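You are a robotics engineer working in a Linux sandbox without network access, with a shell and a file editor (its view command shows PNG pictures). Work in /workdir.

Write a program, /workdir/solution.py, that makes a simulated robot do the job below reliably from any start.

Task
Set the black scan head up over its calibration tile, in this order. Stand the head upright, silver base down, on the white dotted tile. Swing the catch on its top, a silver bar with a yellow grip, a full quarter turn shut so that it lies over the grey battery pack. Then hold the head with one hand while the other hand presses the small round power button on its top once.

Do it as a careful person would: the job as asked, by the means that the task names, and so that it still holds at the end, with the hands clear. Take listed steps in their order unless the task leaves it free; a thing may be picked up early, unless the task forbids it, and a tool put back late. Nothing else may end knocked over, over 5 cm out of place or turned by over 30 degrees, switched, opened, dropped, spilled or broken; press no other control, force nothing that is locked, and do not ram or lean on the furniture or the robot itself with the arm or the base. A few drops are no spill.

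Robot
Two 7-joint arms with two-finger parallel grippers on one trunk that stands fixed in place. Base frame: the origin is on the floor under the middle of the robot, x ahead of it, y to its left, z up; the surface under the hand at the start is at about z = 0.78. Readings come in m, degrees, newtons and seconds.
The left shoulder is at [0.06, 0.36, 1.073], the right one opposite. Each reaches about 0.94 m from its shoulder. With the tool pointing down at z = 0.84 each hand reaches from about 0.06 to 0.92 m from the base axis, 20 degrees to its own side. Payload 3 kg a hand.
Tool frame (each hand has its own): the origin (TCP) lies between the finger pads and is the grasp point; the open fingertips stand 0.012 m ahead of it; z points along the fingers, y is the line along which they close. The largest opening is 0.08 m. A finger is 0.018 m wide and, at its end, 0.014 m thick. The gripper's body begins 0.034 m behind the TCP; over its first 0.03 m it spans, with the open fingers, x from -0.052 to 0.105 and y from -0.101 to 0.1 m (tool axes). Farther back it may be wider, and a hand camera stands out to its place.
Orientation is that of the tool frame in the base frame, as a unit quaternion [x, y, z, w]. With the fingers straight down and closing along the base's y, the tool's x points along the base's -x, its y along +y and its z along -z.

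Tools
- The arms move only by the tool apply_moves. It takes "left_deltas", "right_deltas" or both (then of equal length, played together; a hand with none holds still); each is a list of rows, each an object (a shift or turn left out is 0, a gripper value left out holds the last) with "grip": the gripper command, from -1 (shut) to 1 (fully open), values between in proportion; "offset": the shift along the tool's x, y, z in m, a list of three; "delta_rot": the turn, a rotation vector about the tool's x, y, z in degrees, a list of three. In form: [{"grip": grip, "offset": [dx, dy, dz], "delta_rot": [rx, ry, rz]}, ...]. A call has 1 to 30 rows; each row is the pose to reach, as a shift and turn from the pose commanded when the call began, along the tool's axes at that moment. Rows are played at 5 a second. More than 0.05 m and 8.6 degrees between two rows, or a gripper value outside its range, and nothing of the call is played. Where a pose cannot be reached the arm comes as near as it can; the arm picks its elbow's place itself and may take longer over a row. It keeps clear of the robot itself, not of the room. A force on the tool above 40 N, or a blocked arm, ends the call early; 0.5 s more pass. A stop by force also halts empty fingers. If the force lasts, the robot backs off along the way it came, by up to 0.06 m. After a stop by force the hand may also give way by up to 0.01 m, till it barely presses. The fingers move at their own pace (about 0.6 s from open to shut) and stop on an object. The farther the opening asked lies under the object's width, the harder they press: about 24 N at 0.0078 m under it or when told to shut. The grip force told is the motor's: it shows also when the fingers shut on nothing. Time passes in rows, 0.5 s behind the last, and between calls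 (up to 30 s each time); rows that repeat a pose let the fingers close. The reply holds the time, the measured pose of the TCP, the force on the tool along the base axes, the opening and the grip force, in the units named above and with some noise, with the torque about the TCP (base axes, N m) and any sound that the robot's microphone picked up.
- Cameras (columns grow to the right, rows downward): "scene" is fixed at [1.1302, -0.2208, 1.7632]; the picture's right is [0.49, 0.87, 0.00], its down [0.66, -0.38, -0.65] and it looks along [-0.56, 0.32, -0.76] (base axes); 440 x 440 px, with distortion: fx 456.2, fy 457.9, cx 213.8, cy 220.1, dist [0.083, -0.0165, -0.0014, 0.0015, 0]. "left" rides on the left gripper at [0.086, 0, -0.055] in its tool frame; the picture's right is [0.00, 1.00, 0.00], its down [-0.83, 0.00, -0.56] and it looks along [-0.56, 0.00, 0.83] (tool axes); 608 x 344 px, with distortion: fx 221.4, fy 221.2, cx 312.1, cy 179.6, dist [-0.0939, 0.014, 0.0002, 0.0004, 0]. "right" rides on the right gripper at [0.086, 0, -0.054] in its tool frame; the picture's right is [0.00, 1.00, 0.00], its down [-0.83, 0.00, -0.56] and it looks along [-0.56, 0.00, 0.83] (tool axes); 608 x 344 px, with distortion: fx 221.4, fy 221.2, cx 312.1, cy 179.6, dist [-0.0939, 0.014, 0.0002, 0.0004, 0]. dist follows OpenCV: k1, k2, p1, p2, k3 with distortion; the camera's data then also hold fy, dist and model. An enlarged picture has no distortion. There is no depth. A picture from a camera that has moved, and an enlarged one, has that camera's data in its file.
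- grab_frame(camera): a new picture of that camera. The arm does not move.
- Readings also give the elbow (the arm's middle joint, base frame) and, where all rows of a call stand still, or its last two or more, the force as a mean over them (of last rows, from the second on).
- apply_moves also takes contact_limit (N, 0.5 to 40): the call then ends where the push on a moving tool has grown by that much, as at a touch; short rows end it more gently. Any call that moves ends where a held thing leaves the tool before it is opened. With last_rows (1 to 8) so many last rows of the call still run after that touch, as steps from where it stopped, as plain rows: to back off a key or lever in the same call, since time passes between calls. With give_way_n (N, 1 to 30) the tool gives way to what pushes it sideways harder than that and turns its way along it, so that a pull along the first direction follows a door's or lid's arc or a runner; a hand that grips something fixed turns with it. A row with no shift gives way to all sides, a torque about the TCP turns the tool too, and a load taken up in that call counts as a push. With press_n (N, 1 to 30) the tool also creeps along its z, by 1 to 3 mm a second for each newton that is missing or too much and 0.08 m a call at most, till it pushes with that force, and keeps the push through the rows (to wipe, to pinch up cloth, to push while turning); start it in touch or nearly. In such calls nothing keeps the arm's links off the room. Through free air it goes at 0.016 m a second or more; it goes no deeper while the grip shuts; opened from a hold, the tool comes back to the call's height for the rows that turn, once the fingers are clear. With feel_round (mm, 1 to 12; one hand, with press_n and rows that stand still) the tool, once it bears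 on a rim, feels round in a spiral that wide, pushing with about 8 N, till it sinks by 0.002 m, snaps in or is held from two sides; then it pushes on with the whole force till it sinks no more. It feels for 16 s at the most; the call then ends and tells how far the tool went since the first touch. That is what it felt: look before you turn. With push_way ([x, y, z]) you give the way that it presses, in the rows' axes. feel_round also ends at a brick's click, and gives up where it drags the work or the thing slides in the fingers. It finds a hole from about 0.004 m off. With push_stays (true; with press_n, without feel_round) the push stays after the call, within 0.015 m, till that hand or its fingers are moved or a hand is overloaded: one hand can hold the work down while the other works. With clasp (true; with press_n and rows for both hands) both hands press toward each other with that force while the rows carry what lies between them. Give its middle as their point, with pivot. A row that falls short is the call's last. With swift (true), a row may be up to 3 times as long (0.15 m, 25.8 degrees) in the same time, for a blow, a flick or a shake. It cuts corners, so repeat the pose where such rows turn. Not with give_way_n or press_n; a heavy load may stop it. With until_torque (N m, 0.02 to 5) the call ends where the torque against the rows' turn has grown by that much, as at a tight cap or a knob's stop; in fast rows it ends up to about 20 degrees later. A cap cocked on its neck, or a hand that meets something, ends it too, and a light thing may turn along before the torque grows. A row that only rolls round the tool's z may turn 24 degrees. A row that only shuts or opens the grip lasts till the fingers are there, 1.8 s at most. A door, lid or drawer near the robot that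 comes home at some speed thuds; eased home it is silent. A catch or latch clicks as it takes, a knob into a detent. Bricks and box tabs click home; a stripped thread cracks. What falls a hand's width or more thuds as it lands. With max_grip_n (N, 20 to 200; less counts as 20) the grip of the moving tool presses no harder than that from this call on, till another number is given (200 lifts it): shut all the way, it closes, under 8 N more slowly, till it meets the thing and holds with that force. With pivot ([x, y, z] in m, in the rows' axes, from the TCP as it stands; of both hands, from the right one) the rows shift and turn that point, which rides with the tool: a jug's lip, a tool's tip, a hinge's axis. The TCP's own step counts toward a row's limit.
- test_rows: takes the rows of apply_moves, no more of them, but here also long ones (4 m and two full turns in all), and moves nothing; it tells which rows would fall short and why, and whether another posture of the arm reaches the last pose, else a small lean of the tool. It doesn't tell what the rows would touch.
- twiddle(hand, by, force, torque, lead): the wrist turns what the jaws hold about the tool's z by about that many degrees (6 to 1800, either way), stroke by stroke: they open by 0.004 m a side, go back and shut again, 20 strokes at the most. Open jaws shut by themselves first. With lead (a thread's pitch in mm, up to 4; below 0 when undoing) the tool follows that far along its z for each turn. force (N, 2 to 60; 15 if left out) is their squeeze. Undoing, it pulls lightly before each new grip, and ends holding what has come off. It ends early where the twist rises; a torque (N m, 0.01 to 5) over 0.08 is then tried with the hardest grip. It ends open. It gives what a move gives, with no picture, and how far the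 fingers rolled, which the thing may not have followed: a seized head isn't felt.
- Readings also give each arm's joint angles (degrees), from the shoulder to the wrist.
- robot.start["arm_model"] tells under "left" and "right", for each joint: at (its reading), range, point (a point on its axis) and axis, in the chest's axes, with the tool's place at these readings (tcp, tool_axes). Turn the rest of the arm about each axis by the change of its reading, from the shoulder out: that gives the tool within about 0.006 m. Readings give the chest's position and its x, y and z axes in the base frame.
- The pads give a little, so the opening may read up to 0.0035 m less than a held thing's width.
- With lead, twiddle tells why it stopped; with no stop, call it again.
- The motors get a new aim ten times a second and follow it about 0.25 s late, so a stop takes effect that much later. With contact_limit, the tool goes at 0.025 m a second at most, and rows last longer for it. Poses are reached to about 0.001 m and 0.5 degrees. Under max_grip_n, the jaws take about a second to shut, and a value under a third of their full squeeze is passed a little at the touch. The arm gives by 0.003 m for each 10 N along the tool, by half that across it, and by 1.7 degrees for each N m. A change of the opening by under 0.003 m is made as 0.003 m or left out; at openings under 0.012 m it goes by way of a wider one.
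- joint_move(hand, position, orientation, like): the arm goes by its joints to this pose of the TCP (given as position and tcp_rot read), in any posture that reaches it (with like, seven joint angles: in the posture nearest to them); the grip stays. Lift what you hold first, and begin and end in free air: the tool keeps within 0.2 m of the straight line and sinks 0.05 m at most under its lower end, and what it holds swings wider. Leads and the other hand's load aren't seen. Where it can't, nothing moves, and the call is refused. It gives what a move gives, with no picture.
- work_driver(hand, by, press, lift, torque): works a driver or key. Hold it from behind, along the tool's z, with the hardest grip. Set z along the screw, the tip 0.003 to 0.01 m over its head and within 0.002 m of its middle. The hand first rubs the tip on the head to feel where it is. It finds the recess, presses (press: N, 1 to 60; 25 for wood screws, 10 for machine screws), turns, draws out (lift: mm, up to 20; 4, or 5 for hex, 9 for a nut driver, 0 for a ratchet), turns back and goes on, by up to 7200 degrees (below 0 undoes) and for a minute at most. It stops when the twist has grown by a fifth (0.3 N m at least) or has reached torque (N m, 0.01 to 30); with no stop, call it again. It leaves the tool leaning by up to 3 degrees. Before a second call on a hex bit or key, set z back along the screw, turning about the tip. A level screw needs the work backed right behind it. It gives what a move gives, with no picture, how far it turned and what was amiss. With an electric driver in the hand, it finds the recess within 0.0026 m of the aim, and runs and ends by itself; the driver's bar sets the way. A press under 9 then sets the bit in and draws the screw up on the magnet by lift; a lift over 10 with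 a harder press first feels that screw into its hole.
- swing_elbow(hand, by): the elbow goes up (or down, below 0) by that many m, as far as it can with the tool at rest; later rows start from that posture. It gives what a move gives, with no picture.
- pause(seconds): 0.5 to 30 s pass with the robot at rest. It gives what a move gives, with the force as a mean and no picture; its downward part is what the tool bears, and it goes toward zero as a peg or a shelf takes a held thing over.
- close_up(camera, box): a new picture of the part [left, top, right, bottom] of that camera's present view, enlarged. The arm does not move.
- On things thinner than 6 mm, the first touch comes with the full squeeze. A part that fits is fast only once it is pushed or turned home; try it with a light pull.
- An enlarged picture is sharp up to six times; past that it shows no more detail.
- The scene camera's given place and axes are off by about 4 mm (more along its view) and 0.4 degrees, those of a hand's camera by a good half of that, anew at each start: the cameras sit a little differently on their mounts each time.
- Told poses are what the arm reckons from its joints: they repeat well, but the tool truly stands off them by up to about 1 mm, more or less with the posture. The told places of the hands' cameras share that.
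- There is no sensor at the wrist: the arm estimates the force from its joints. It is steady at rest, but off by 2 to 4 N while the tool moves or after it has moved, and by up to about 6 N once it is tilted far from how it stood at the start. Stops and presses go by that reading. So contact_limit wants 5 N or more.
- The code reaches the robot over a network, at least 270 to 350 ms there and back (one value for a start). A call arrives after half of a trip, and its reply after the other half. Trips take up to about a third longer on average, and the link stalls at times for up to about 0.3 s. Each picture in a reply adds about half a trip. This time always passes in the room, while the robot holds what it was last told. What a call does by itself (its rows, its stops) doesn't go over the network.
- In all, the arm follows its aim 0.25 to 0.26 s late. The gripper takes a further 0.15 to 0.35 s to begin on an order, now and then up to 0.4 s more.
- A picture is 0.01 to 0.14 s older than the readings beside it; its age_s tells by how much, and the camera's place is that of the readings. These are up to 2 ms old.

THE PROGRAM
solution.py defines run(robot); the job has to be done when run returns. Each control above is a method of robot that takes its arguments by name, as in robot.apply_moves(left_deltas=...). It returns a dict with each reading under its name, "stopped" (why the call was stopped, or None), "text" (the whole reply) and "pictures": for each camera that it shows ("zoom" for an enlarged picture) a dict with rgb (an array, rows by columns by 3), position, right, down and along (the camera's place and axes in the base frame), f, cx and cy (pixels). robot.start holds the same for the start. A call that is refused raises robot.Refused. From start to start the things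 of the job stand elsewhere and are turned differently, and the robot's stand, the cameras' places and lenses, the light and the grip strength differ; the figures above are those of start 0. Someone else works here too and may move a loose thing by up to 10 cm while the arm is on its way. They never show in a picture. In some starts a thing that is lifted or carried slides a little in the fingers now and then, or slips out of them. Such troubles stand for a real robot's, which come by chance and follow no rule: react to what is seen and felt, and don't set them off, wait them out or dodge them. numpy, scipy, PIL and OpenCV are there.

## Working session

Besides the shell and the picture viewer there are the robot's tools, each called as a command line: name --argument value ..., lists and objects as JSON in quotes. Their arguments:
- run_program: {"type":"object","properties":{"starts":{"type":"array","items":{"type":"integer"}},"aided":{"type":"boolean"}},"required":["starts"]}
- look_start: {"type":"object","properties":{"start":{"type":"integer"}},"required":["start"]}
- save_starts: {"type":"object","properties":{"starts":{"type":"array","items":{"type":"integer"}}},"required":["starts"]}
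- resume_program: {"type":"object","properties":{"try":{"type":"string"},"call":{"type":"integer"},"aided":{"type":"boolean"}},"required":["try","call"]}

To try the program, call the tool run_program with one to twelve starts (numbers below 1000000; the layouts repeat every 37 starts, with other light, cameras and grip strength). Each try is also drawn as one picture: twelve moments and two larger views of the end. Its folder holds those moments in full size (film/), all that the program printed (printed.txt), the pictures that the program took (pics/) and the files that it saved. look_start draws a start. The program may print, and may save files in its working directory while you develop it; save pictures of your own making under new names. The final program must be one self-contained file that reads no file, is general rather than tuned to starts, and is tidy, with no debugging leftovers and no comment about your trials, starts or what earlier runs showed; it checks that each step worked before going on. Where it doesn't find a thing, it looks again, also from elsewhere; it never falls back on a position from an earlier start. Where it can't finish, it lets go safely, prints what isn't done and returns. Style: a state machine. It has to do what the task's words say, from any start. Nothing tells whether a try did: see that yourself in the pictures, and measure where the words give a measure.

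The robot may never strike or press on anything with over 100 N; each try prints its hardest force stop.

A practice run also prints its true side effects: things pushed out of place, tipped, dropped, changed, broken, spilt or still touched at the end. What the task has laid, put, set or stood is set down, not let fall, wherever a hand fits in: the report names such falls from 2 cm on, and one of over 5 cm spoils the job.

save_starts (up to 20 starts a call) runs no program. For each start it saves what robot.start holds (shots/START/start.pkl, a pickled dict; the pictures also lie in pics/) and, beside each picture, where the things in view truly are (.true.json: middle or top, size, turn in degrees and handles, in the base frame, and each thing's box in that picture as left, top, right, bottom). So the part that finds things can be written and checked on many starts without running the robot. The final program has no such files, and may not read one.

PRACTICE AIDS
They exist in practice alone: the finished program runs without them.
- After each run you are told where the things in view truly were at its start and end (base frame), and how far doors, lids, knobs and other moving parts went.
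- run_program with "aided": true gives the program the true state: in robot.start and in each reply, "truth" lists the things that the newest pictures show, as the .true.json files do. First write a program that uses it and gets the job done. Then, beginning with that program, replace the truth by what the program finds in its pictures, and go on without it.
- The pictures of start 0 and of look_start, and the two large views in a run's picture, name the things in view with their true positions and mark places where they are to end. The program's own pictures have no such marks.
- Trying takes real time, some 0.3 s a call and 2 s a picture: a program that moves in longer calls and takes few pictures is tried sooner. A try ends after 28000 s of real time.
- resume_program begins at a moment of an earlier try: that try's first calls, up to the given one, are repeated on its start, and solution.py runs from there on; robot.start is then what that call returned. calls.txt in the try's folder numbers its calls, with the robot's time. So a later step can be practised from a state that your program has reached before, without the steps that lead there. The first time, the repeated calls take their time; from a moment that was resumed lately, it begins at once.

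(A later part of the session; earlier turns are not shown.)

View /workdir/dev/v.png

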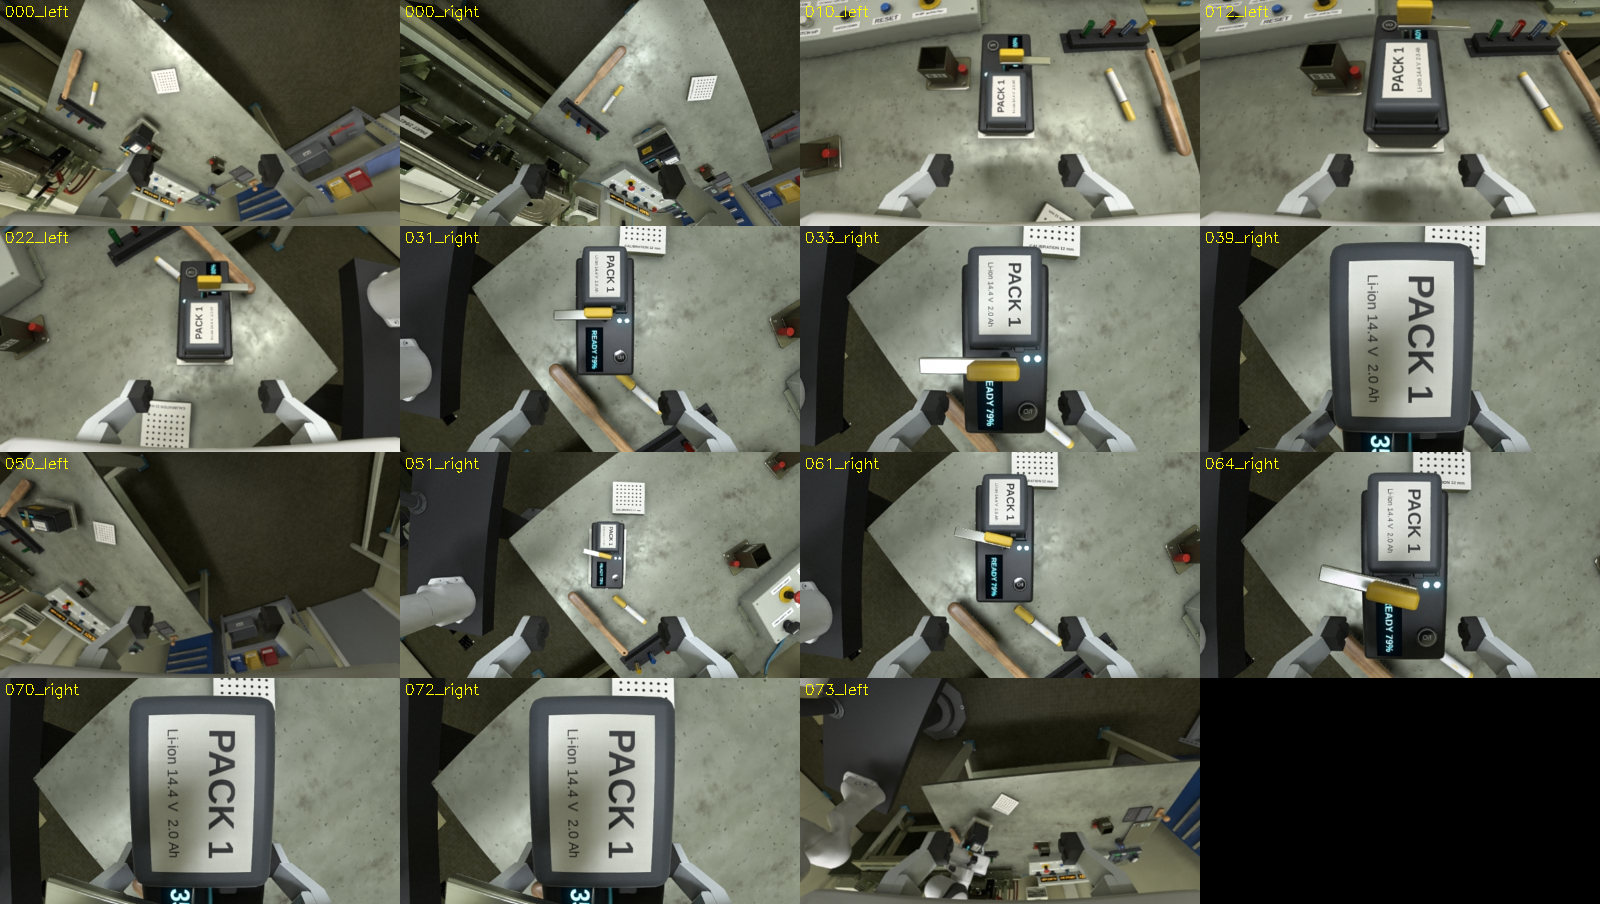

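```bash
cd /workdir && md5sum solution.py && ls && ls runs 2>/dev/null | tail -30; cat dev/ends.py
```

```text
90ab94423c12c2a6ba2ccfaf6f0119a9  solution.py
dev
pics
runs
shots
solution.py
src
start0
060_start9
061_start333
061_start334
061_start335
061_start336
061_start337
061_start338
061_start339
061_start340
061_start341
061_start342
061_start343
061_start344
062_start342
063_start342
064_start342
065_start342
066_start345
066_start346
066_start347
066_start348
066_start349
066_start350
066_start351
066_start352
066_start353
066_start354
066_start355
066_start356
067_start345
import sys,glob,json,re,cv2,numpy as np
ims=[]
for d in sorted(glob.glob('/workdir/runs/%s_*'%sys.argv[1])):
    fs=sorted(glob.glob(d+'/pics/*.png'))
    calls=open(d+'/calls.txt').read().splitlines()
    hand=[f for f in fs if re.search(r'_(left|right)\.png',f)]
    last=fs[-1]
    im=cv2.imread(last); im=cv2.resize(im,(400,226)); cv2.putText(im,d.split('start')[-1]+' '+last.split('/')[-1],(4,16),0,.5,(0,255,255),1); ims.append(im)
while len(ims)%4: ims.append(ims[0]*0)
cv2.imwrite('/workdir/dev/v.png',np.vstack([np.hstack(ims[i:i+4]) for i in range(0,len(ims),4)]))
```

```bash
cd /workdir && for s in 353 355; do echo == $s; cat runs/066_start$s/printed.txt; cat runs/066_start$s/calls.txt | cut -c1-220 | sed -n 1,70p; done; python3 dev/ends.py 066
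```

```text
== 353
carry_head: the head stands elsewhere than it was thought to
Done: the head stands on the tile
Done: the catch is shut
Done: the power button was pressed
Done: the tile is in its place
1 0.6 s close_up
2 1.4 s close_up
3 2.1 s close_up
4 12.7 s joint_move
5 16.0 s joint_move
6 16.4 s test_rows
7 18.4 s apply_moves
8 18.7 s grab_frame
9 20.6 s apply_moves
10 20.9 s grab_frame
11 22.4 s apply_moves
12 25.0 s apply_moves
13 26.6 s apply_moves
14 29.4 s apply_moves
15 31.0 s apply_moves
16 33.2 s apply_moves
17 33.6 s grab_frame
18 35.9 s apply_moves
19 46.0 s joint_move
20 49.0 s joint_move
21 49.3 s test_rows
22 51.1 s apply_moves
23 51.4 s grab_frame
24 52.0 s close_up
25 54.5 s apply_moves
26 54.8 s grab_frame
27 56.9 s apply_moves
28 59.5 s apply_moves
29 61.1 s apply_moves
30 62.7 s apply_moves
31 64.4 s apply_moves
32 65.9 s apply_moves
33 67.7 s apply_moves
34 68.0 s grab_frame
35 68.6 s close_up
36 70.7 s apply_moves
37 73.5 s joint_move
38 73.9 s test_rows
39 76.4 s apply_moves
40 76.8 s grab_frame
41 77.3 s close_up
42 79.8 s apply_moves
43 80.1 s grab_frame
44 82.4 s apply_moves
45 84.9 s apply_moves
46 86.5 s apply_moves
47 88.8 s apply_moves
48 91.0 s apply_moves
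49 92.4 s apply_moves
50 94.2 s apply_moves
51 94.5 s grab_frame
52 95.0 s close_up
53 97.2 s apply_moves
54 98.9 s joint_move
55 103.8 s joint_move
56 104.1 s test_rows
57 105.9 s apply_moves
58 106.2 s grab_frame
59 110.4 s joint_move
60 112.8 s apply_moves
61 116.4 s joint_move
62 119.0 s joint_move
63 119.3 s test_rows
64 120.9 s apply_moves
65 121.2 s grab_frame
66 123.3 s apply_moves
67 123.6 s grab_frame
68 125.2 s apply_moves
69 127.8 s apply_moves
70 129.4 s apply_moves
== 355
carry_head: the right hand was stopped: stopped in row 5 (right hand): the force on the tool passed its limit at 40 N (the readings are from after the stop); the commanded pose is now the measured one
Done: the head stands on the tile
Done: the catch is shut
Done: the power button was pressed
Done: the tile is in its place
1 0.5 s close_up
2 1.4 s close_up
3 2.1 s close_up
4 17.0 s joint_move
5 22.7 s joint_move
6 23.0 s test_rows
7 25.1 s apply_moves
8 25.4 s grab_frame
9 27.7 s apply_moves
10 28.0 s grab_frame
11 29.5 s apply_moves
12 32.1 s apply_moves
13 33.7 s apply_moves
14 40.5 s apply_moves
15 42.0 s apply_moves
16 44.2 s apply_moves
17 44.5 s grab_frame
18 46.8 s apply_moves
19 52.2 s joint_move
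20 56.4 s joint_move
21 56.8 s test_rows
22 58.4 s apply_moves
23 58.7 s grab_frame
24 60.9 s apply_moves
25 61.2 s grab_frame
26 62.8 s apply_moves
27 65.4 s apply_moves
28 67.1 s apply_moves
29 68.7 s apply_moves
30 69.0 s grab_frame
31 71.9 s apply_moves
32 74.2 s joint_move
33 75.8 s apply_moves
34 78.0 s apply_moves
35 81.5 s apply_moves
36 82.5 s apply_moves
37 84.1 s apply_moves
38 84.4 s grab_frame
39 85.0 s grab_frame
40 85.4 s grab_frame
41 86.2 s close_up
42 87.2 s close_up
43 88.0 s close_up
44 91.8 s joint_move
45 93.2 s joint_move
46 93.6 s test_rows
47 95.2 s apply_moves
48 95.5 s grab_frame
49 97.5 s apply_moves
50 97.8 s grab_frame
51 99.3 s apply_moves
52 102.0 s apply_moves
53 103.6 s apply_moves
54 105.8 s apply_moves
55 106.1 s grab_frame
56 108.2 s apply_moves
57 108.6 s grab_frame
58 109.4 s grab_frame
59 109.9 s close_up
60 110.6 s grab_frame
61 117.8 s apply_moves
62 118.1 s grab_frame
63 119.8 s apply_moves
64 121.8 s apply_moves
65 122.8 s apply_moves
66 123.2 s grab_frame
67 126.8 s apply_moves
68 128.9 s apply_moves
69 132.4 s apply_moves
70 133.8 s apply_moves
```

View /workdir/dev/v.png

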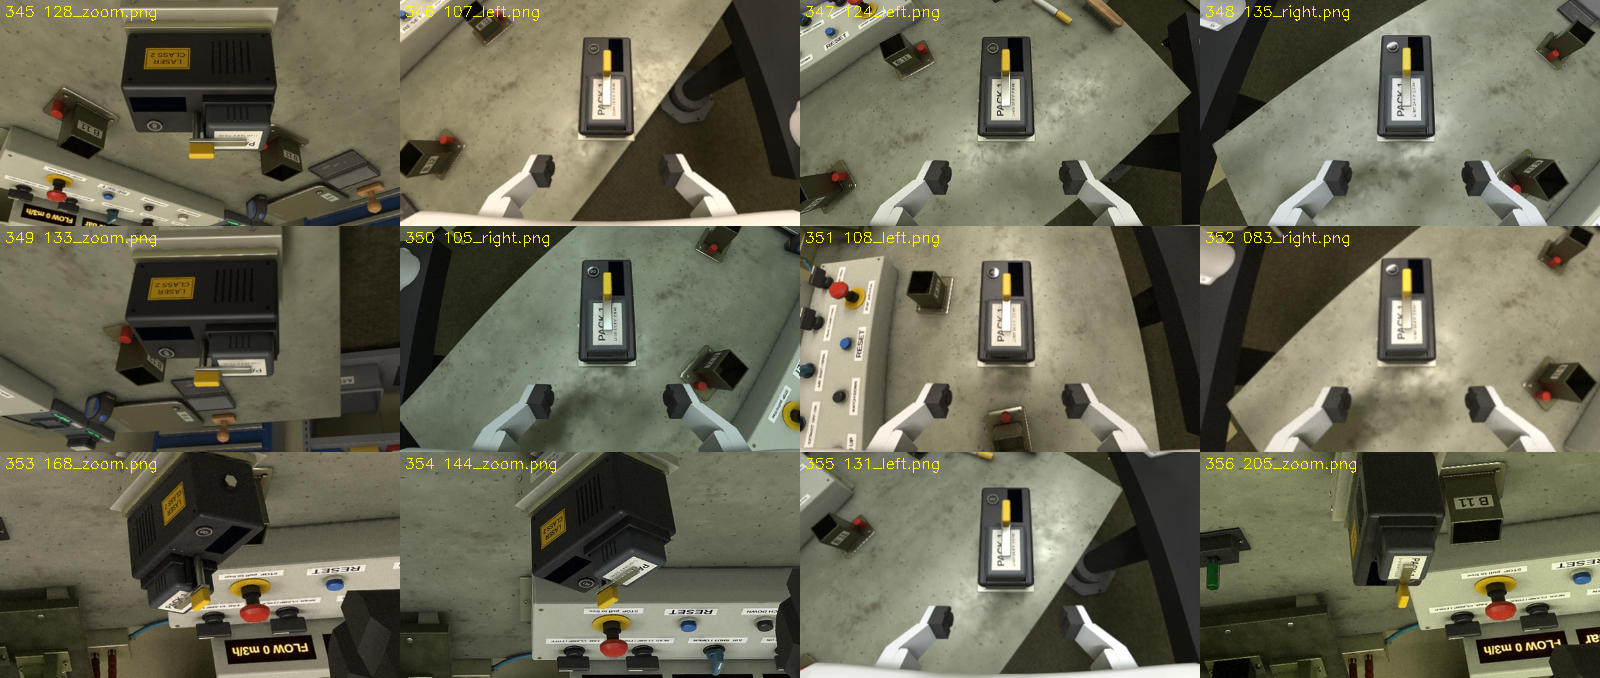

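```bash
cd /workdir && wc -l src/* && cat src/f_job.py
```

```text
  152 src/a_base.py
  405 src/b_vision.py
   45 src/b_z_bench.py
  195 src/c_arm.py
  369 src/d_plan.py
   85 src/e_hands.py
   61 src/e_z_eyes.py
  447 src/f_job.py
 1759 total

# ---------------------------------------------------------------- the job

class Job:
    """The state machine. Each state does one step, looks at the result and returns the next state."""
    MAX_STATES, MAX_TROUBLES = 120, 16

    def __init__(self, robot):
        self.robot, self.hands = robot, Hands(robot)
        self.eyes = Eyes(robot, self.hands)
        self.arms = {hand: Arm(hand, robot.start) for hand in HANDS}
        self.planner = self.plan = self.way = self.carrier = self.grip = None
        self.head = self.tile = self.home = self.first_home = None
        self.angle, self.tile_distance = 90.0, np.inf
        self.head_known = self.tile_known = self.home_fixed = False
        self.lit = self.lit_before_press = None
        self.latched = self.pressed = False

    def run(self):
        state, troubles = self.survey, 0
        for _ in range(self.MAX_STATES):
            try:
                self.way = None
                state = state()
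            except (Trouble, self.robot.Refused) as trouble:
                print(f"{state.__name__}: {trouble}")
                troubles += 1
                slipped = self.carrier and not self.hands.holds_body(self.carrier)
                if self.way and not slipped:
                    self.planner.failures.append(self.way)
                state = self.recover if troubles < self.MAX_TROUBLES else None
            if state is None:
                break
        self.leave()

    # ------------------------------------------------------------ what is known

    def on_tile(self):
        return self.head[2, 3] > BENCH_Z + TILE_HEIGHT / 2 and tilt_of(self.head) < LEANING

    def stands_well(self):
        return self.on_tile() and apart(self.head, self.tile) < 0.015

    def note_head(self, seen):
        """Take a sighting of the head in. Its catch counts as shut only once it has been turned home."""
        self.head, self.head_known = seen.pose, True
        if seen.distance < CLOSE and self.tile is not None and self.on_tile():
            self.tile_known = apart(self.head, self.tile) < TILE_HALF
        self.latched = self.latched and seen.angle < NEARLY_SHUT
        self.angle = 0.0 if self.latched else max(seen.angle, 2.0)
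        self.lit = self.lit if seen.lit is None else seen.lit
        if self.lit_before_press is not None and self.lit != self.lit_before_press:
            self.pressed = True

    def note_tile(self, seen):
        """Take a sighting of the tile in, unless a nearer one still holds. Tells whether it has moved."""
        shifted = self.tile_known and apart(seen.pose, self.tile) > 0.008 + 0.012 * (seen.distance + self.tile_distance)
        if shifted or not self.tile_known or seen.distance < self.tile_distance:
            self.tile, self.tile_distance, self.tile_known = seen.pose, seen.distance, True
            self.home = self.home if self.home_fixed else self.tile
            self.first_home = self.tile if self.first_home is None else self.first_home
        return shifted

    def sight_head(self, hand):
        """Look at the head from close by; it must be about where it was thought to be."""
        thought = self.head
        seen = self.eyes.head(hand, self.eyes.view(hand), (thought[:3, 3], 0.15), thought, self.angle)
        if seen is None:
            self.head_known = False
            raise Trouble("the head is not to be seen where it should be")
        self.note_head(seen)
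        change = inverse(thought) @ self.head
        if np.hypot(*change[:2, 3]) > 0.025 or abs(change[2, 3]) > 0.01 or abs(yaw_of(change)) > 8:
            raise Trouble("the head stands elsewhere than it was thought to")

    def tile_has_moved(self, cameras):
        """Look for the tile with one camera after the other; None if none sees it."""
        for camera in cameras:
            seen = self.eyes.tile(camera, self.eyes.view(camera), (self.tile[:3, 3], 0.15), self.tile)
            if seen:
                return self.note_tile(seen)
        return None

    def sight_tile(self, hand):
        """Look at the tile from close by; it must be about where it was thought to be."""
        shifted = self.tile_has_moved([hand])
        self.tile_known = shifted is not None
        if shifted is not False:
            self.plan = None
            raise Trouble("the tile lies elsewhere than it was thought to")

    # ------------------------------------------------------------ parts of steps

    def make_room(self, way):
        """Swing the other hand to where it is clear of the way and watches the tile."""
        other = other_than(way.hand)
        parking = self.planner.park(other, self.tile, way)
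        if parking and abs(parking.poses[0] - self.hands.aim[other]).max() > 0.1:
            self.hands.swing(other, parking.poses[0], parking.posture)

    def rest(self, hand):
        """Swing the hand high up to its own side, unless it is still at work."""
        if self.hands.is_aloft(hand):
            way = self.arms[hand].rest()
            self.hands.swing(hand, way.poses[0], way.posture)

    def begin(self, way):
        """Bring the hand to the start of its way, and have the robot test the rest."""
        if self.hands.is_aloft(other_than(way.hand)):
            self.make_room(way)
        self.way = way
        self.hands.swing(way.hand, way.poses[0], way.posture)
        self.hands.test(way.hand, way.poses[1:])
        return way.hand

    def take_hold(self, hand, look, grip):
        """Come to the head, looking twice on the way, and shut the fingers on its body."""
        self.hands.go(hand, [look], grip=1)
        self.sight_head(hand)
        self.hands.go(hand, [backed(self.head @ grip, 0.05)], 0.12)
        self.sight_head(hand)
        self.head_known = False
        self.hands.go(hand, [backed(self.head @ grip, 0.045)], 0.05)
        self.hands.edge_up(hand, self.head @ grip)
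        self.hands.grip(hand, BODY_SQUEEZE)
        self.check_hold(hand)

    def check_hold(self, hand):
        if not self.hands.holds_body(hand):
            raise Trouble("the head is not in the fingers")

    def regard_grip(self, hand):
        """See how the carried head hangs in the fingers. Gives the hand's pose in the frame of the righted head."""
        self.check_hold(hand)
        now = self.hands.pose(hand)
        head = held_head(self.eyes.view(hand), now @ inverse(CARRY_GRIP), self.angle)
        if head is not None:
            self.grip = inverse(head) @ now
        return inverse(righted(now @ inverse(self.grip))) @ now

    def convey(self, hand, heads):
        """Carry the head through the poses as it hangs; to right it in the air would make it slide."""
        hanging = self.regard_grip(hand)
        if self.grip[2, 3] > HIGHEST_GRIP:
            raise Trouble("the head is sliding out of the fingers")
        self.hands.go(hand, [head @ hanging for head in heads[1:]], CARRY_SPEED)

    def near_tile(self, hand, heads):
        """Carry the head through the poses to short of the tile, and back out of its way if it has been moved."""
        self.convey(hand, heads)
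        shifted = self.tile_has_moved([hand, other_than(hand), "scene"])
        if shifted is None:
            self.rest(other_than(hand))
            shifted = self.tile_has_moved(["scene", other_than(hand)])
        if shifted:
            self.plan, back, hanging = None, heads[::-1], self.regard_grip(hand)
            while len(back) > 1 and apart(back[-2], self.tile) > 0.14:
                back.pop()
            self.hands.go(hand, [head @ hanging for head in back], CARRY_SPEED)
            raise Trouble("the tile has been moved")

    def lower(self, hand):
        """Go down until the carried head's weight is borne from below."""
        hands = self.hands
        hands.feel(hand, [at_height(hands.aim[hand], BENCH_Z + CARRY_GRIP[2, 3] - 0.006)], 0.02, contact_limit=10)
        hands.feel(hand, [raised(hands.aim[hand], -0.002)], 0.02)

    def set_down(self, hand):
        """Lower the carried head, right it on the edge that lands first, and open the fingers."""
        self.lower(hand)
        self.regard_grip(hand)
        head = self.hands.aim[hand] @ inverse(self.grip)
        if tilt_of(head) > 2.5:
            self.hands.feel(hand, [righted(head) @ self.grip], 0.03)
            self.lower(hand)
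        self.hands.grip(hand, 1)

    def put_by(self, hand):
        """Put the carried head down short of its goal, and on the tile's rim only if it already leans on that."""
        hanging = self.regard_grip(hand)
        head = self.hands.aim[hand] @ inverse(hanging)
        over_rim = abs(abs(placed(inverse(self.tile), head[:3, 3])[:2]).max() - TILE_HALF) < FOOT_HALF + 0.005
        if over_rim and self.grip[0, 3] > FOREMOST_GRIP:
            self.lower(hand)
            self.head = self.hands.aim[hand] @ inverse(self.grip)
            self.hands.grip(hand, 1)
            return
        if over_rim:
            height = max(head[2, 3], BENCH_Z + TILE_HEIGHT + 0.006)
            self.head = level(*self.tile[:2, 3], BENCH_Z + TILE_HEIGHT, yaw_of(head))
            self.hands.feel(hand, [at_height(frame, height) @ hanging for frame in (head, self.head)], CARRY_SPEED)
            self.check_hold(hand)
        self.set_down(hand)

    def draw_out(self, hand, aside=0.0):
        """Draw the carrier's open fingers out from under the catch, and rise if nothing hangs on them."""
        hands = self.hands
        axes = level(yaw=yaw_of(hands.aim[hand] @ inverse(CARRY_GRIP)))
        for _ in range(3):
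            hands.feel(hand, [moved(hands.aim[hand], placed(axes, [0.03, -aside, 0]))], contact_limit=7)
            low = hands.aim[hand]
            if not hands.feel(hand, [moved(low, placed(axes, [0.03, 0, 0.06]))], contact_limit=7):
                self.carrier = None
                return
            hands.feel(hand, [low], 0.05)
        raise Trouble(f"the {hand} hand is caught on the head")

    def let_go(self, hand):
        """Put down what the hand holds, and take the hand up and away."""
        hands = self.hands
        if hands.aim[hand][2, 3] < ABOVE_HEAD - 0.02:
            if hand == self.carrier and hands.holds_body(hand):
                self.put_by(hand)
                self.draw_out(hand)
            elif hand == self.carrier:
                hands.grip(hand, 1)
                self.draw_out(hand, 0.008)
            else:
                if hands.read(hand, "opening") > 0.003:
                    hands.grip(hand, 1)
                back = -hands.aim[hand][:3, 2] * [1, 1, 0]
                back *= 0.06 / max(np.linalg.norm(back), 0.5)
                hands.feel(hand, [moved(hands.aim[hand], back + [0, 0, 0.035])], 0.08)
            hands.feel(hand, [over(hands.aim[hand])], 0.08)
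        self.carrier = None
        if not hands.is_aloft(hand):
            hands.feel(hand, [self.arms[hand].aloft(hands.aim[hand])], grip=1)

    def vantages(self):
        """Pictures from where the cameras are, then from more and more places over the bench."""
        unmoved = self.robot.start if self.hands.reply is self.robot.start else None
        yield [(camera, self.eyes.view(camera, unmoved)) for camera in (*HANDS, "scene")]
        for reach, outward in ((0.36, -20), (0.55, -15), (0.4, 20), (0.25, -45)):
            for hand, arm in self.arms.items():
                heading = outward * np.sign(arm.shoulder[1])
                frame = tool(arm.shoulder + reach * unit(heading) + [0, 0, 0.2], heading, 95, False)
                way = arm.way([frame], [], BOLD)
                if way:
                    self.hands.swing(hand, frame, way.posture)
            yield [(camera, self.eyes.view(camera)) for camera in (*HANDS, "scene")]

    # ------------------------------------------------------------ states

    def survey(self):
        """Find the tile and the head. The tile cannot be seen while the head stands on it."""
        all_views, tile_seen = [], False
        for views in self.vantages():
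            all_views += views
            for camera, view in views:
                if not (tile_seen and camera == "scene"):
                    seen = self.eyes.tile(camera, view, WORK_AREA, None)
                    tile_seen = tile_seen or bool(seen)
                    if seen:
                        self.note_tile(seen)
            heights = (BENCH_Z,) if tile_seen else (BENCH_Z, BENCH_Z + TILE_HEIGHT)
            for camera, view in views:
                if not self.head_known:
                    seen = self.eyes.head(camera, view, WORK_AREA, self.head, self.angle, heights)
                    if seen:
                        self.note_head(seen)
            if self.head_known and self.tile is not None and (tile_seen or apart(self.head, self.tile) < 0.15):
                self.planner = self.planner or Planner(self.arms, Bench(all_views, self.head, self.tile))
                return self.decide if self.tile_known else self.uncover_tile
        print("Not found:", "the tile" if self.head_known else "the head, standing upright")
        return None

    def decide(self):
        """Choose the next step from how things stand."""
        planner = self.planner
        if not (planner and self.head_known and self.tile_known):
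            self.plan = self.plan if self.tile_known else None
            return self.survey
        if self.stands_well():
            if self.latched and self.pressed:
                return self.push_tile if apart(self.tile, self.home) > LEEWAY + 0.005 else None
            if planner.will_do(self.tile, self.home, self.head, self.angle):
                return self.press_button if self.latched else self.shut_catch
            self.plan = None
        homes = [self.home, self.first_home] if apart(self.home, self.first_home) > 0.025 else [self.home]
        self.plan = (self.plan and planner.keep_to(self.plan, self.head, self.tile, self.home, self.angle)
                     or planner.choose(self.head, self.tile, homes, self.angle))
        if self.plan is None:
            print("The arms cannot reach the head and the tile as the job needs.")
            return None
        if self.plan.home is not self.home:
            self.home, self.home_fixed = self.plan.home, True
        steps = {"carry": self.carry_head, "slide": self.slide_head, "drag": self.drag_tile}
        return steps[self.plan.way.choice["step"]]

    def uncover_tile(self):
        """Take the head well away when the tile is hidden and its place is in doubt."""
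        self.plan = self.planner.aside(self.head, self.tile)
        return self.plan and self.carry_head

    def carry_head(self):
        """Lift the head a little, and stand it on the tile or at a stop on the bench."""
        way, hands = self.plan.way, self.hands
        hand, goal = self.begin(way), way.choice["goal"]
        on_tile = goal[2, 3] > BENCH_Z + TILE_HEIGHT / 2
        place = inverse(self.tile) @ goal
        self.take_hold(hand, way.poses[1], CARRY_GRIP)
        self.carrier, self.grip = hand, CARRY_GRIP
        start, end = at_height(level(*self.head[:3, 3], yaw_of(self.head)), CARRY_Z), at_height(goal, CARRY_Z)
        turn = way.choice["turn"] + wrap(yaw_of(end) - yaw_of(start) - way.choice["turn"])
        hands.go(hand, [raised(hands.aim[hand], CARRY_Z - self.head[2, 3])], 0.05)
        if on_tile and not self.on_tile():
            share = max(1 - 0.19 / max(apart(start, end), MM), 0)
            short = level(*(start[:3, 3] * (1 - share) + end[:3, 3] * share), yaw_of(start) + turn * share)
            self.near_tile(hand, glide(start, short, turn * share))
            start, end, turn = short, at_height(self.tile @ place, CARRY_Z), turn * (1 - share)
        self.convey(hand, glide(start, end, turn))
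        hands.go(hand, [end @ self.regard_grip(hand)], CARRY_SPEED)
        self.head = at_height(end, goal[2, 3])
        self.tile_known &= not on_tile
        self.set_down(hand)
        self.draw_out(hand)
        hands.go(hand, [backed(self.head @ CARRY_GRIP, 0.12)], 0.1)
        return self.review(way)

    def slide_head(self):
        """Draw the head over the bench by its pack end, when its button end is out of reach."""
        way, hands = self.plan.way, self.hands
        hand, goal, grip = self.begin(way), way.choice["goal"], way.choice["grip"]
        self.take_hold(hand, way.poses[1], grip)
        hands.go(hand, [frame @ grip for frame in glide(self.head, goal)[1:]], 0.05)
        hands.grip(hand, 1)
        self.head = goal
        hands.go(hand, way.poses[-3:-1], 0.1)
        return self.review(way)

    def drag_tile(self):
        """Draw the bare tile closer under the fingertips."""
        way, hands = self.plan.way, self.hands
        hand, goal, touch = self.begin(way), way.choice["goal"], way.choice["touch"]
        hands.go(hand, [way.poses[1]], grip=1)
        self.sight_tile(hand)
        hands.go(hand, [raised(self.tile @ touch, 0.06)], 0.12)
        self.sight_tile(hand)
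        hands.go(hand, [raised(self.tile @ touch, 0.02)], 0.05, grip=way.choice["spread"])
        self.tile_known = False
        if not hands.feel(hand, [raised(self.tile @ touch, -0.008)], 0.02, contact_limit=7):
            raise Trouble("the fingers did not meet the tile")
        self.home_fixed = True
        down = {"press_n": 15, "push_way": (-hands.aim[hand][2, :3]).tolist()}
        hands.play(hand, [hands.aim[hand]] * 4, **down)
        for frame in glide(self.tile, goal)[1:]:
            hands.go(hand, [at_height(frame @ touch, hands.aim[hand][2, 3])], 0.05, **down)
            if hands.aim[hand][2, 3] < (frame @ touch)[2, 3] - TILE_HEIGHT / 2:
                raise Trouble("the fingers slid off the tile")
        self.tile = goal
        hands.go(hand, [raised(hands.aim[hand], 0.025)], 0.05)
        hands.go(hand, [way.poses[-2]], grip=1)
        if self.tile_has_moved([hand]) is None:
            raise Trouble("the tile is not to be seen after it was drawn")
        hands.go(hand, [way.poses[-1]])
        return self.decide

    def shut_catch(self):
        """Take the yellow grip between the fingers and turn it about the catch's pivot."""
        way, hands = self.planner.catch(self.head, self.angle, BOLD), self.hands
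        hand = self.begin(way)
        hands.go(hand, [way.poses[1]], grip=-0.2)
        self.sight_head(hand)
        _, *turning, away = catch_poses(self.head, self.angle, way.choice["grip"])
        self.head_known = False
        hands.go(hand, [backed(turning[0], 0.03)], 0.12)
        hands.edge_up(hand, turning[0])
        if not 0.004 < hands.grip(hand, -1) < 0.014:
            raise Trouble("the catch's grip is not in the fingers")
        clicks = hands.clicks
        hands.go(hand, turning[1:], 0.06)
        hands.grip(hand, -0.2)
        self.latched = hands.clicks > clicks or self.angle < NEARLY_SHUT
        hands.go(hand, [away], 0.1)
        return self.review(way)

    def press_button(self):
        """Hold the head by its pack end, and press the button with the other hand's fingertips."""
        _, hold, press = self.planner.press(self.head, BOLD)
        hands, holder = self.hands, self.begin(hold)
        self.take_hold(holder, hold.poses[1], hold.choice["grip"])
        if self.latched and self.stands_well() and not self.pressed:
            presser = self.begin(press)
            wait, hover, pressed = press_poses(self.head, press.choice["press"])
            hands.go(presser, [wait], grip=-1)
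            hands.go(presser, [hover], 0.08)
            self.check_hold(holder)
            self.lit_before_press, clicks = self.lit, hands.clicks
            for push in (10, 7):
                if not self.pressed:
                    hands.feel(presser, [pressed], 0.0075, contact_limit=push)
                    self.pressed = hands.clicks > clicks
            hands.go(presser, [hover, wait, press.poses[-1]], 0.12)
            hands.grip(presser, 1)
            self.make_room(hold)
        hands.grip(holder, 1)
        hands.go(holder, hold_poses(self.head, hold.choice["grip"])[1::-1], 0.1)
        return self.review(hold)

    def push_tile(self):
        """Push the tile back to where it lay, with the head on it."""
        way, hands = self.planner.push(self.tile, self.home, self.head, BOLD), self.hands
        if way is None:
            return None
        hand = self.begin(way)
        hands.go(hand, way.poses[1:3], 0.12, grip=0.5)
        hands.edge_up(hand, way.poses[3])
        riding, self.head_known = inverse(self.head) @ self.tile, False
        hands.go(hand, way.poses[4:8], 0.04)
        shove = way.choice["goal"] @ inverse(way.choice["side"])
        self.tile, self.head = shove @ self.tile, shove @ self.head
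        hands.go(hand, way.poses[8:], 0.12)
        if self.survey() is None:
            return None
        if self.on_tile():
            self.tile, self.tile_known = self.head @ riding, True
        return self.decide

    def review(self, way):
        """See what a step has done to the head, and rise."""
        self.sight_head(way.hand)
        self.hands.go(way.hand, way.poses[-1:], grip=1)
        return self.decide

    def recover(self):
        """Get the hands clear after trouble, and go on from what is known or can be seen."""
        for hand in sorted((hand for hand in HANDS if not self.hands.is_aloft(hand)), key=self.hands.holds_body):
            self.rest(other_than(hand))
            self.let_go(hand)
        return self.decide

    def leave(self):
        """Let go of everything and tell what is not done."""
        try:
            self.recover()
        except (Trouble, self.robot.Refused) as trouble:
            print(f"The hands may not be clear: {trouble}")
        stands = self.head_known and self.tile is not None and self.stands_well()
        in_place = self.tile is None or (apart(self.tile, self.home) < 0.05
                                         and abs(wrap(yaw_of(self.tile) - yaw_of(self.home))) < 30)
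        for done, what in ((stands, "the head stands on the tile"), (self.latched, "the catch is shut"),
                           (self.pressed, "the power button was pressed"), (in_place, "the tile is in its place")):
            print("Done:" if done else "NOT done:", what)


def run(robot):
    Job(robot).run()
```

```bash
cd /workdir && cat src/a_base.py src/c_arm.py
```

```text
"""Stand the scan head on its tile, shut the pack catch, hold the head and press its power button.

Lengths are in metres and angles in degrees; poses are 4 x 4 matrices in the base frame.

The head's frame lies under the middle of its foot, x toward the button end and z up. The tile's
frame lies under its middle. The last step needs both hands at the tile, so a tile that only one
hand reaches is first drawn closer and at the end slid home again with the head standing on it.
"""
from dataclasses import dataclass, field
from functools import cached_property
from itertools import islice

import cv2
import numpy as np
from scipy import ndimage
from scipy.spatial.distance import cdist
from scipy.spatial.transform import Rotation

MM = 0.001
BENCH_Z = 0.78
TILE_HEIGHT = 16 * MM
TILE_HALF = 50 * MM
FOOT_HALF = 30 * MM
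BODY_WIDTH = 72 * MM
PIVOT = np.array([4, 0, 0]) * MM
BUTTON = np.array([51, 19, 144]) * MM
HANDS = ("left", "right")
WORK_AREA = (np.array([0.65, 0.2, BENCH_Z]), 0.78)


class Trouble(Exception):
    """A step did not work; the job goes on from what can be seen."""


def other_than(hand):
    return HANDS[1 - HANDS.index(hand)]


# ---------------------------------------------------------------- poses

def pose(position=(0, 0, 0), rotation=np.eye(3)):
    matrix = np.eye(4)
    matrix[:3, :3], matrix[:3, 3] = rotation, position
    return matrix


def level(x=0.0, y=0.0, z=0.0, yaw=0.0):
    """An upright pose."""
    c, s = np.cos(np.radians(yaw)), np.sin(np.radians(yaw))
    return np.array([[c, -s, 0, x], [s, c, 0, y], [0, 0, 1, z], [0, 0, 0, 1.0]])


def turned(point, turn):
    """A turn about a point, given as a rotation vector."""
    return pose(point, Rotation.from_rotvec(turn, degrees=True).as_matrix()) @ pose(-point)


def tool(position, heading, pitch, camera_up):
    """A tool pose whose fingers point along `heading`, `pitch` below the level, jaws side by side."""
    z = unit(heading) * np.cos(np.radians(pitch)) - [0, 0, np.sin(np.radians(pitch))]
    y = unit(heading + (-90 if camera_up else 90))
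    return pose(position, np.column_stack([np.cross(y, z), y, z]))


def unit(heading):
    return np.array([np.cos(np.radians(heading)), np.sin(np.radians(heading)), 0.0])


def wrap(angle, period=360):
    return (angle + period / 2) % period - period / 2


def bearing(vector):
    return np.degrees(np.arctan2(vector[1], vector[0]))


def yaw_of(frame):
    return bearing(frame[:3, 0])


def tilt_of(frame):
    return np.degrees(np.arccos(np.clip(frame[2, 2], -1, 1)))


def apart(a, b):
    """The distance between two poses over the bench."""
    return float(np.linalg.norm(a[:2, 3] - b[:2, 3]))


def gaps_to_line(points, start, end):
    """The distances of points on the bench from the line between two poses."""
    offsets, line = points - start[:2, 3], end[:2, 3] - start[:2, 3]
    return np.linalg.norm(offsets - np.clip(offsets @ line / max(line @ line, 1e-9), 0, 1)[..., None] * line, axis=-1)


def gap_to_line(frame, start, end):
    return float(gaps_to_line(frame[:2, 3], start, end))


def moved(frame, shift):
    return pose(frame[:3, 3] + shift, frame[:3, :3])


def raised(frame, height):
    return moved(frame, [0, 0, height])


def at_height(frame, z):
    return raised(frame, z - frame[2, 3])


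def placed(frame, points):
    return np.asarray(points) @ frame[:3, :3].T + frame[:3, 3]


def inverse(frame):
    return np.linalg.inv(frame)


def righted(head):
    """The pose of a leaning head once it is turned upright about the lowest point of its foot."""
    edge, upright = FOOT_HALF * unit(bearing(-head[2, :3])), level(yaw=yaw_of(head))
    return moved(upright, placed(head, edge) - placed(upright, edge))


def glide(start, end, turn=None):
    """Upright poses along the straight line from start to end, turning by `turn` on the way."""
    turn = wrap(yaw_of(end) - yaw_of(start)) if turn is None else turn
    count = int(max(apart(start, end) / 0.06, abs(turn) / 20)) + 2
    return [level(*(start[:3, 3] * (1 - s) + end[:3, 3] * s), yaw_of(start) + turn * s)
            for s in np.linspace(0, 1, count)]


def in_steps(start, poses, step, turn_step):
    """The way from start through poses, cut into steps that are no longer than given."""
    steps = []
    for end in poses:
        shift = end[:3, 3] - start[:3, 3]
        turn = Rotation.from_matrix(start[:3, :3].T @ end[:3, :3]).as_rotvec()
        count = max(1, int(np.ceil(max(np.linalg.norm(shift) / step,
                                       np.degrees(np.linalg.norm(turn)) / turn_step))))
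        shares = np.arange(1, count + 1)[:, None] / count
        turns = Rotation.from_rotvec(turn * shares).as_matrix()
        steps += map(pose, start[:3, 3] + shift * shares, start[:3, :3] @ turns)
        start = end
    return steps


def grid(*axes):
    """All combinations of the given coordinates in mm, as points in m."""
    return np.stack(np.meshgrid(*axes, indexing="ij"), -1).reshape(-1, len(axes)) * MM


# ---------------------------------------------------------------- the arms

# Balls round the gripper and the wrist, as x, y, z and radius in the tool's frame.
HAND_BALLS = np.array([[0, y, -56, 24] for y in range(-80, 81, 20)] + [[0, y, -80, 30] for y in (-70, -35, 35, 70)]
                      + [[-41, 0, -60, 16], [-41, 0, -78, 16], [92, 0, -71, 23], [55, 0, -88, 15],
                         [0, 0, -125, 48], [0, 0, -170, 52], [0, 0, -220, 57]]) * MM
# Balls round the forearm: the share of the way from elbow to wrist, the shift along the wrist's hinge, the radius.
FOREARM_BALLS = np.array([[0.4, 0, 0.065], [0.7, -0.06, 0.055], [1, 0, 0.06], [1, -0.07, 0.06]])
# Balls round the column that carries a shoulder, as x, y, z from the shoulder and radius.
SHOULDER_BALLS = np.array([[0, 0, z, 0.075] for z in (-0.2, -0.1, 0, 0.1, 0.2)])
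EASY_POSTURE = np.array([0, 0, 0, 100, 0, 90, 0])
ALOFT_Z = BENCH_Z + 0.38


def crossing(axis):
    """The matrix that gives axis x vector for rows of vectors."""
    x, y, z = axis
    return np.array([[0, z, -y], [-z, 0, x], [y, -x, 0]])


def dots(a, b):
    return np.einsum("...i,...i", a, b)


def spin(axis, angle, vectors):
    """Vectors turned about one axis by angles in radians."""
    along = vectors @ np.outer(axis, axis)
    return along + (vectors - along) * np.cos(angle)[:, None] + vectors @ crossing(axis) * np.sin(angle)[:, None]


def angle_about(axis, a, b):
    return np.arctan2(dots(a @ crossing(axis), b), dots(a, b) - (a @ axis) * (b @ axis))


def two_turns(outer, inner, a, b):
    """Both pairs of angles about two crossed axes that turn a into b; NaN where there are none."""
    a, b = (np.vstack([vectors, vectors]) for vectors in np.broadcast_arrays(a, b))
    u, v = b @ outer, a @ inner
    with np.errstate(invalid="ignore"):
        w = np.repeat([1, -1], len(a) // 2) * np.sqrt(dots(a, a) - u * u - v * v)
    between = np.column_stack([u, v, w]) @ [outer, inner, inner @ crossing(outer)]
    return angle_about(outer, between, b), angle_about(inner, a, between)


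def hand_balls(frame):
    return np.column_stack([placed(frame, HAND_BALLS[:, :3]), HAND_BALLS[:, 3]])


def gap_to_head(balls, head, boxes=HEAD_HULL):
    """The least distance of each set of balls from the head."""
    centres = placed(inverse(head), balls[..., :3])[..., None, :]
    outside = np.maximum(np.maximum(boxes[:, 0] - centres, centres - boxes[:, 1]), 0)
    return (np.linalg.norm(outside, axis=-1).min(-1) - balls[..., 3]).min(-1)


def gap_between(first, second):
    return (np.linalg.norm(first[:, None, :3] - second[:, :3], axis=-1) - first[:, None, 3] - second[:, 3]).min()


@dataclass
class Way:
    """A way through tool poses that an arm can follow; `posture` is how it begins."""
    hand: str
    poses: list
    cost: float
    posture: np.ndarray
    steps: list
    balls: list
    choice: dict = field(default_factory=dict)

    def balls_at(self, index):
        """The balls round the arm at one of the poses."""
        return self.balls[np.argmin([abs(step - self.poses[index]).max() for step in self.steps])]


class Arm:
    """The kinematics of one arm."""

    def __init__(self, hand, start):
        model = start["arm_model"][hand]
        chest = pose(start["chest position"], np.transpose(start["chest axes"]))
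        self.hand = hand
        self.at, self.range = np.array(model["at"]), np.array(model["range"])
        self.points = placed(chest, model["point"])
        self.axes = np.array(model["axis"]) @ chest[:3, :3].T
        self.to_rest = inverse(chest @ pose(model["tcp"], np.transpose(model["tool_axes"])))
        self.shoulder, self.elbow, self.wrist = self.points[[0, 3, 4]]
        self.upper, self.lower = (np.linalg.norm(end - self.elbow) for end in (self.shoulder, self.wrist))
        self.straight = angle_about(self.axes[3], self.wrist - self.elbow, self.elbow - self.shoulder)
        wrist = placed(self.to_rest, self.wrist)
        self.wrist_back, self.wrist_aside = -wrist[2], np.hypot(*wrist[:2])

    def spare(self, poses):
        """How much reach the arm has to spare at each pose."""
        poses = np.asarray(poses)
        along = poses[..., :3, 2]
        line = poses[..., :3, 3] - self.wrist_back * along - self.shoulder
        ahead = dots(line, along)
        return self.upper + self.lower - np.hypot(ahead, np.sqrt(dots(line, line) - ahead ** 2) - self.wrist_aside)

    def aloft(self, frame):
        """A pose above the given one, from which the arm is free to swing."""
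        out = (frame[:3, 3] - self.shoulder) * [1, 1, 0]
        inward = np.clip(np.linalg.norm(out) - 0.62, 0, 0.1)
        return moved(frame, [0, 0, max(ALOFT_Z - frame[2, 3], 0.02)] - inward * unit(bearing(out)))

    def rest(self):
        """The way to a pose high up on the arm's own side."""
        outward = 20 * np.sign(self.shoulder[1])
        return self.way([tool(self.shoulder + 0.32 * unit(outward) + [0, 0, 0.3], outward, 90, False)], [], 0)

    def postures(self, poses, margin):
        """All postures that reach the poses within the joints' ranges, with the last joint in small steps.

        Gives for each the number of its pose, its joint angles, its elbow and the balls round its forearm.
        """
        axes, middle, half = self.axes, self.range.mean(1), np.ptp(self.range, axis=1) / 2
        motion = np.asarray(poses) @ self.to_rest
        steps = np.radians(np.arange(margin - half[6], half[6] - margin, 3) + middle[6] - self.at[6])
        number, turns = np.repeat(np.arange(len(poses)), len(steps)), np.tile(steps, len(poses))[:, None]

        def readings():
            joints = slice(7 - turns.shape[1], 7)
            return wrap(self.at[joints] + np.degrees(turns) - middle[joints]) + middle[joints]

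        def in_range():
            joints = slice(7 - turns.shape[1], 7)
            return (abs(readings() - middle[joints]) <= half[joints] - margin + 1e-6).all(1)

        def from_hand(vector, joints):
            """Where a vector fixed to an earlier link points, given the turns of the joints after it."""
            for joint in joints:
                vector = spin(axes[joint], -turns[:, joint - 7], vector)
            return np.einsum("nij,nj->ni", motion[number, :3, :3], vector)

        up, down = self.shoulder - self.elbow, self.wrist - self.elbow
        shoulder = np.einsum("nji,nj->ni", motion[:, :3, :3], self.shoulder - motion[:, :3, 3])
        line = spin(axes[6], turns[:, 0], shoulder[number] - self.points[6]) + self.points[6] - self.wrist
        cosine = (dots(line, line) - self.upper ** 2 - self.lower ** 2) / (2 * self.upper * self.lower)
        number, turns, line, cosine = (values[abs(cosine) < 1] for values in (number, turns, line, cosine))
        fourth = self.straight + np.arccos(cosine)
        wrist_turns = two_turns(axes[4], axes[5], line, spin(axes[3], -fourth, up) - down)
        number, turns = np.tile(number, 2), np.column_stack([np.tile(fourth, 2), *wrist_turns, np.tile(turns[:, 0], 2)])
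        keep = in_range()
        number, turns = number[keep], turns[keep]

        along, across = from_hand(axes[2], range(3, 7)), from_hand(axes[3], range(3, 7))
        first, second = two_turns(axes[0], axes[1], axes[2], along)
        third = angle_about(axes[2], axes[3], spin(axes[1], -second, spin(axes[0], -first, np.tile(across, (2, 1)))))
        number, turns = np.tile(number, 2), np.column_stack([first, second, third, np.tile(turns, (2, 1))])
        keep = in_range()
        number, turns = number[keep], turns[keep]
        elbows = self.shoulder - from_hand(up, range(3, 7))
        lines = np.stack([from_hand(down, range(4, 7)), from_hand(axes[5], [6])], 1)
        centres = elbows[:, None] + FOREARM_BALLS[:, :2] @ lines
        return number, readings(), elbows, np.dstack([centres, np.tile(FOREARM_BALLS[:, 2], (len(centres), 1))])

    def reaches(self, poses, care):
        """Whether some posture reaches each of the poses. `care` scales the margins to be kept."""
        return self.spare(poses).min() > 0.012 * care and len(set(self.postures(poses, 8 * care)[0])) == len(poses)

    def way(self, poses, heads, care):
        """The way through the poses from the best first posture, or None.

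        From there on the robot moves its joints as little as it can. `heads` are the poses that
        the head takes meanwhile.
        """
        if not self.reaches(poses, care):
            return None
        steps = [poses[0]] + in_steps(poses[0], poses[1:], 0.08, 20)
        number, joints, elbows, forearms = self.postures(steps, 8 * care)
        margins = np.minimum(joints - self.range[:, 0], self.range[:, 1] - joints)
        bend = joints[:, 3] - self.at[3] - np.degrees(self.straight)
        strain = (np.exp(-margins / 15).sum(1) + 2 * np.exp(-bend / 20)
                  + 4 * np.maximum(self.shoulder[2] + 0.1 - elbows[:, 2], 0)
                  + 0.1 * (((joints - EASY_POSTURE) / 90)[:, :5] ** 2).sum(1))
        lowest = (forearms[..., 2] - forearms[..., 3]).min(1) - BENCH_Z
        tracks, costs = [np.flatnonzero(number == 0)], 0.0
        for k, step in enumerate(steps):
            here = np.flatnonzero(number == k)
            if not len(here):
                return None
            jumps = cdist(joints[tracks[-1]], joints[here])
            now, jump = here[jumps.argmin(1)], jumps.min(1)
            clear = lowest[now] > 0.045 + 0.025 * care
            if heads and lowest[now].min() < 0.23:
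                clear &= gap_to_head(forearms[now], min(heads, key=lambda head: apart(head, step))) > 0.01 + 0.01 * care
            costs = costs + np.where(clear & (jump < 55), strain[now] + (jump / 60) ** 2, np.inf)
            tracks.append(now)
            if not np.isfinite(costs.min()):
                return None
        picks = [track[costs.argmin()] for track in tracks[1:]]
        balls = [np.vstack([hand_balls(step), forearms[pick]]) for step, pick in zip(steps, picks)]
        return Way(self.hand, poses, costs.min() / len(steps), joints[picks[0]], steps, balls)
```

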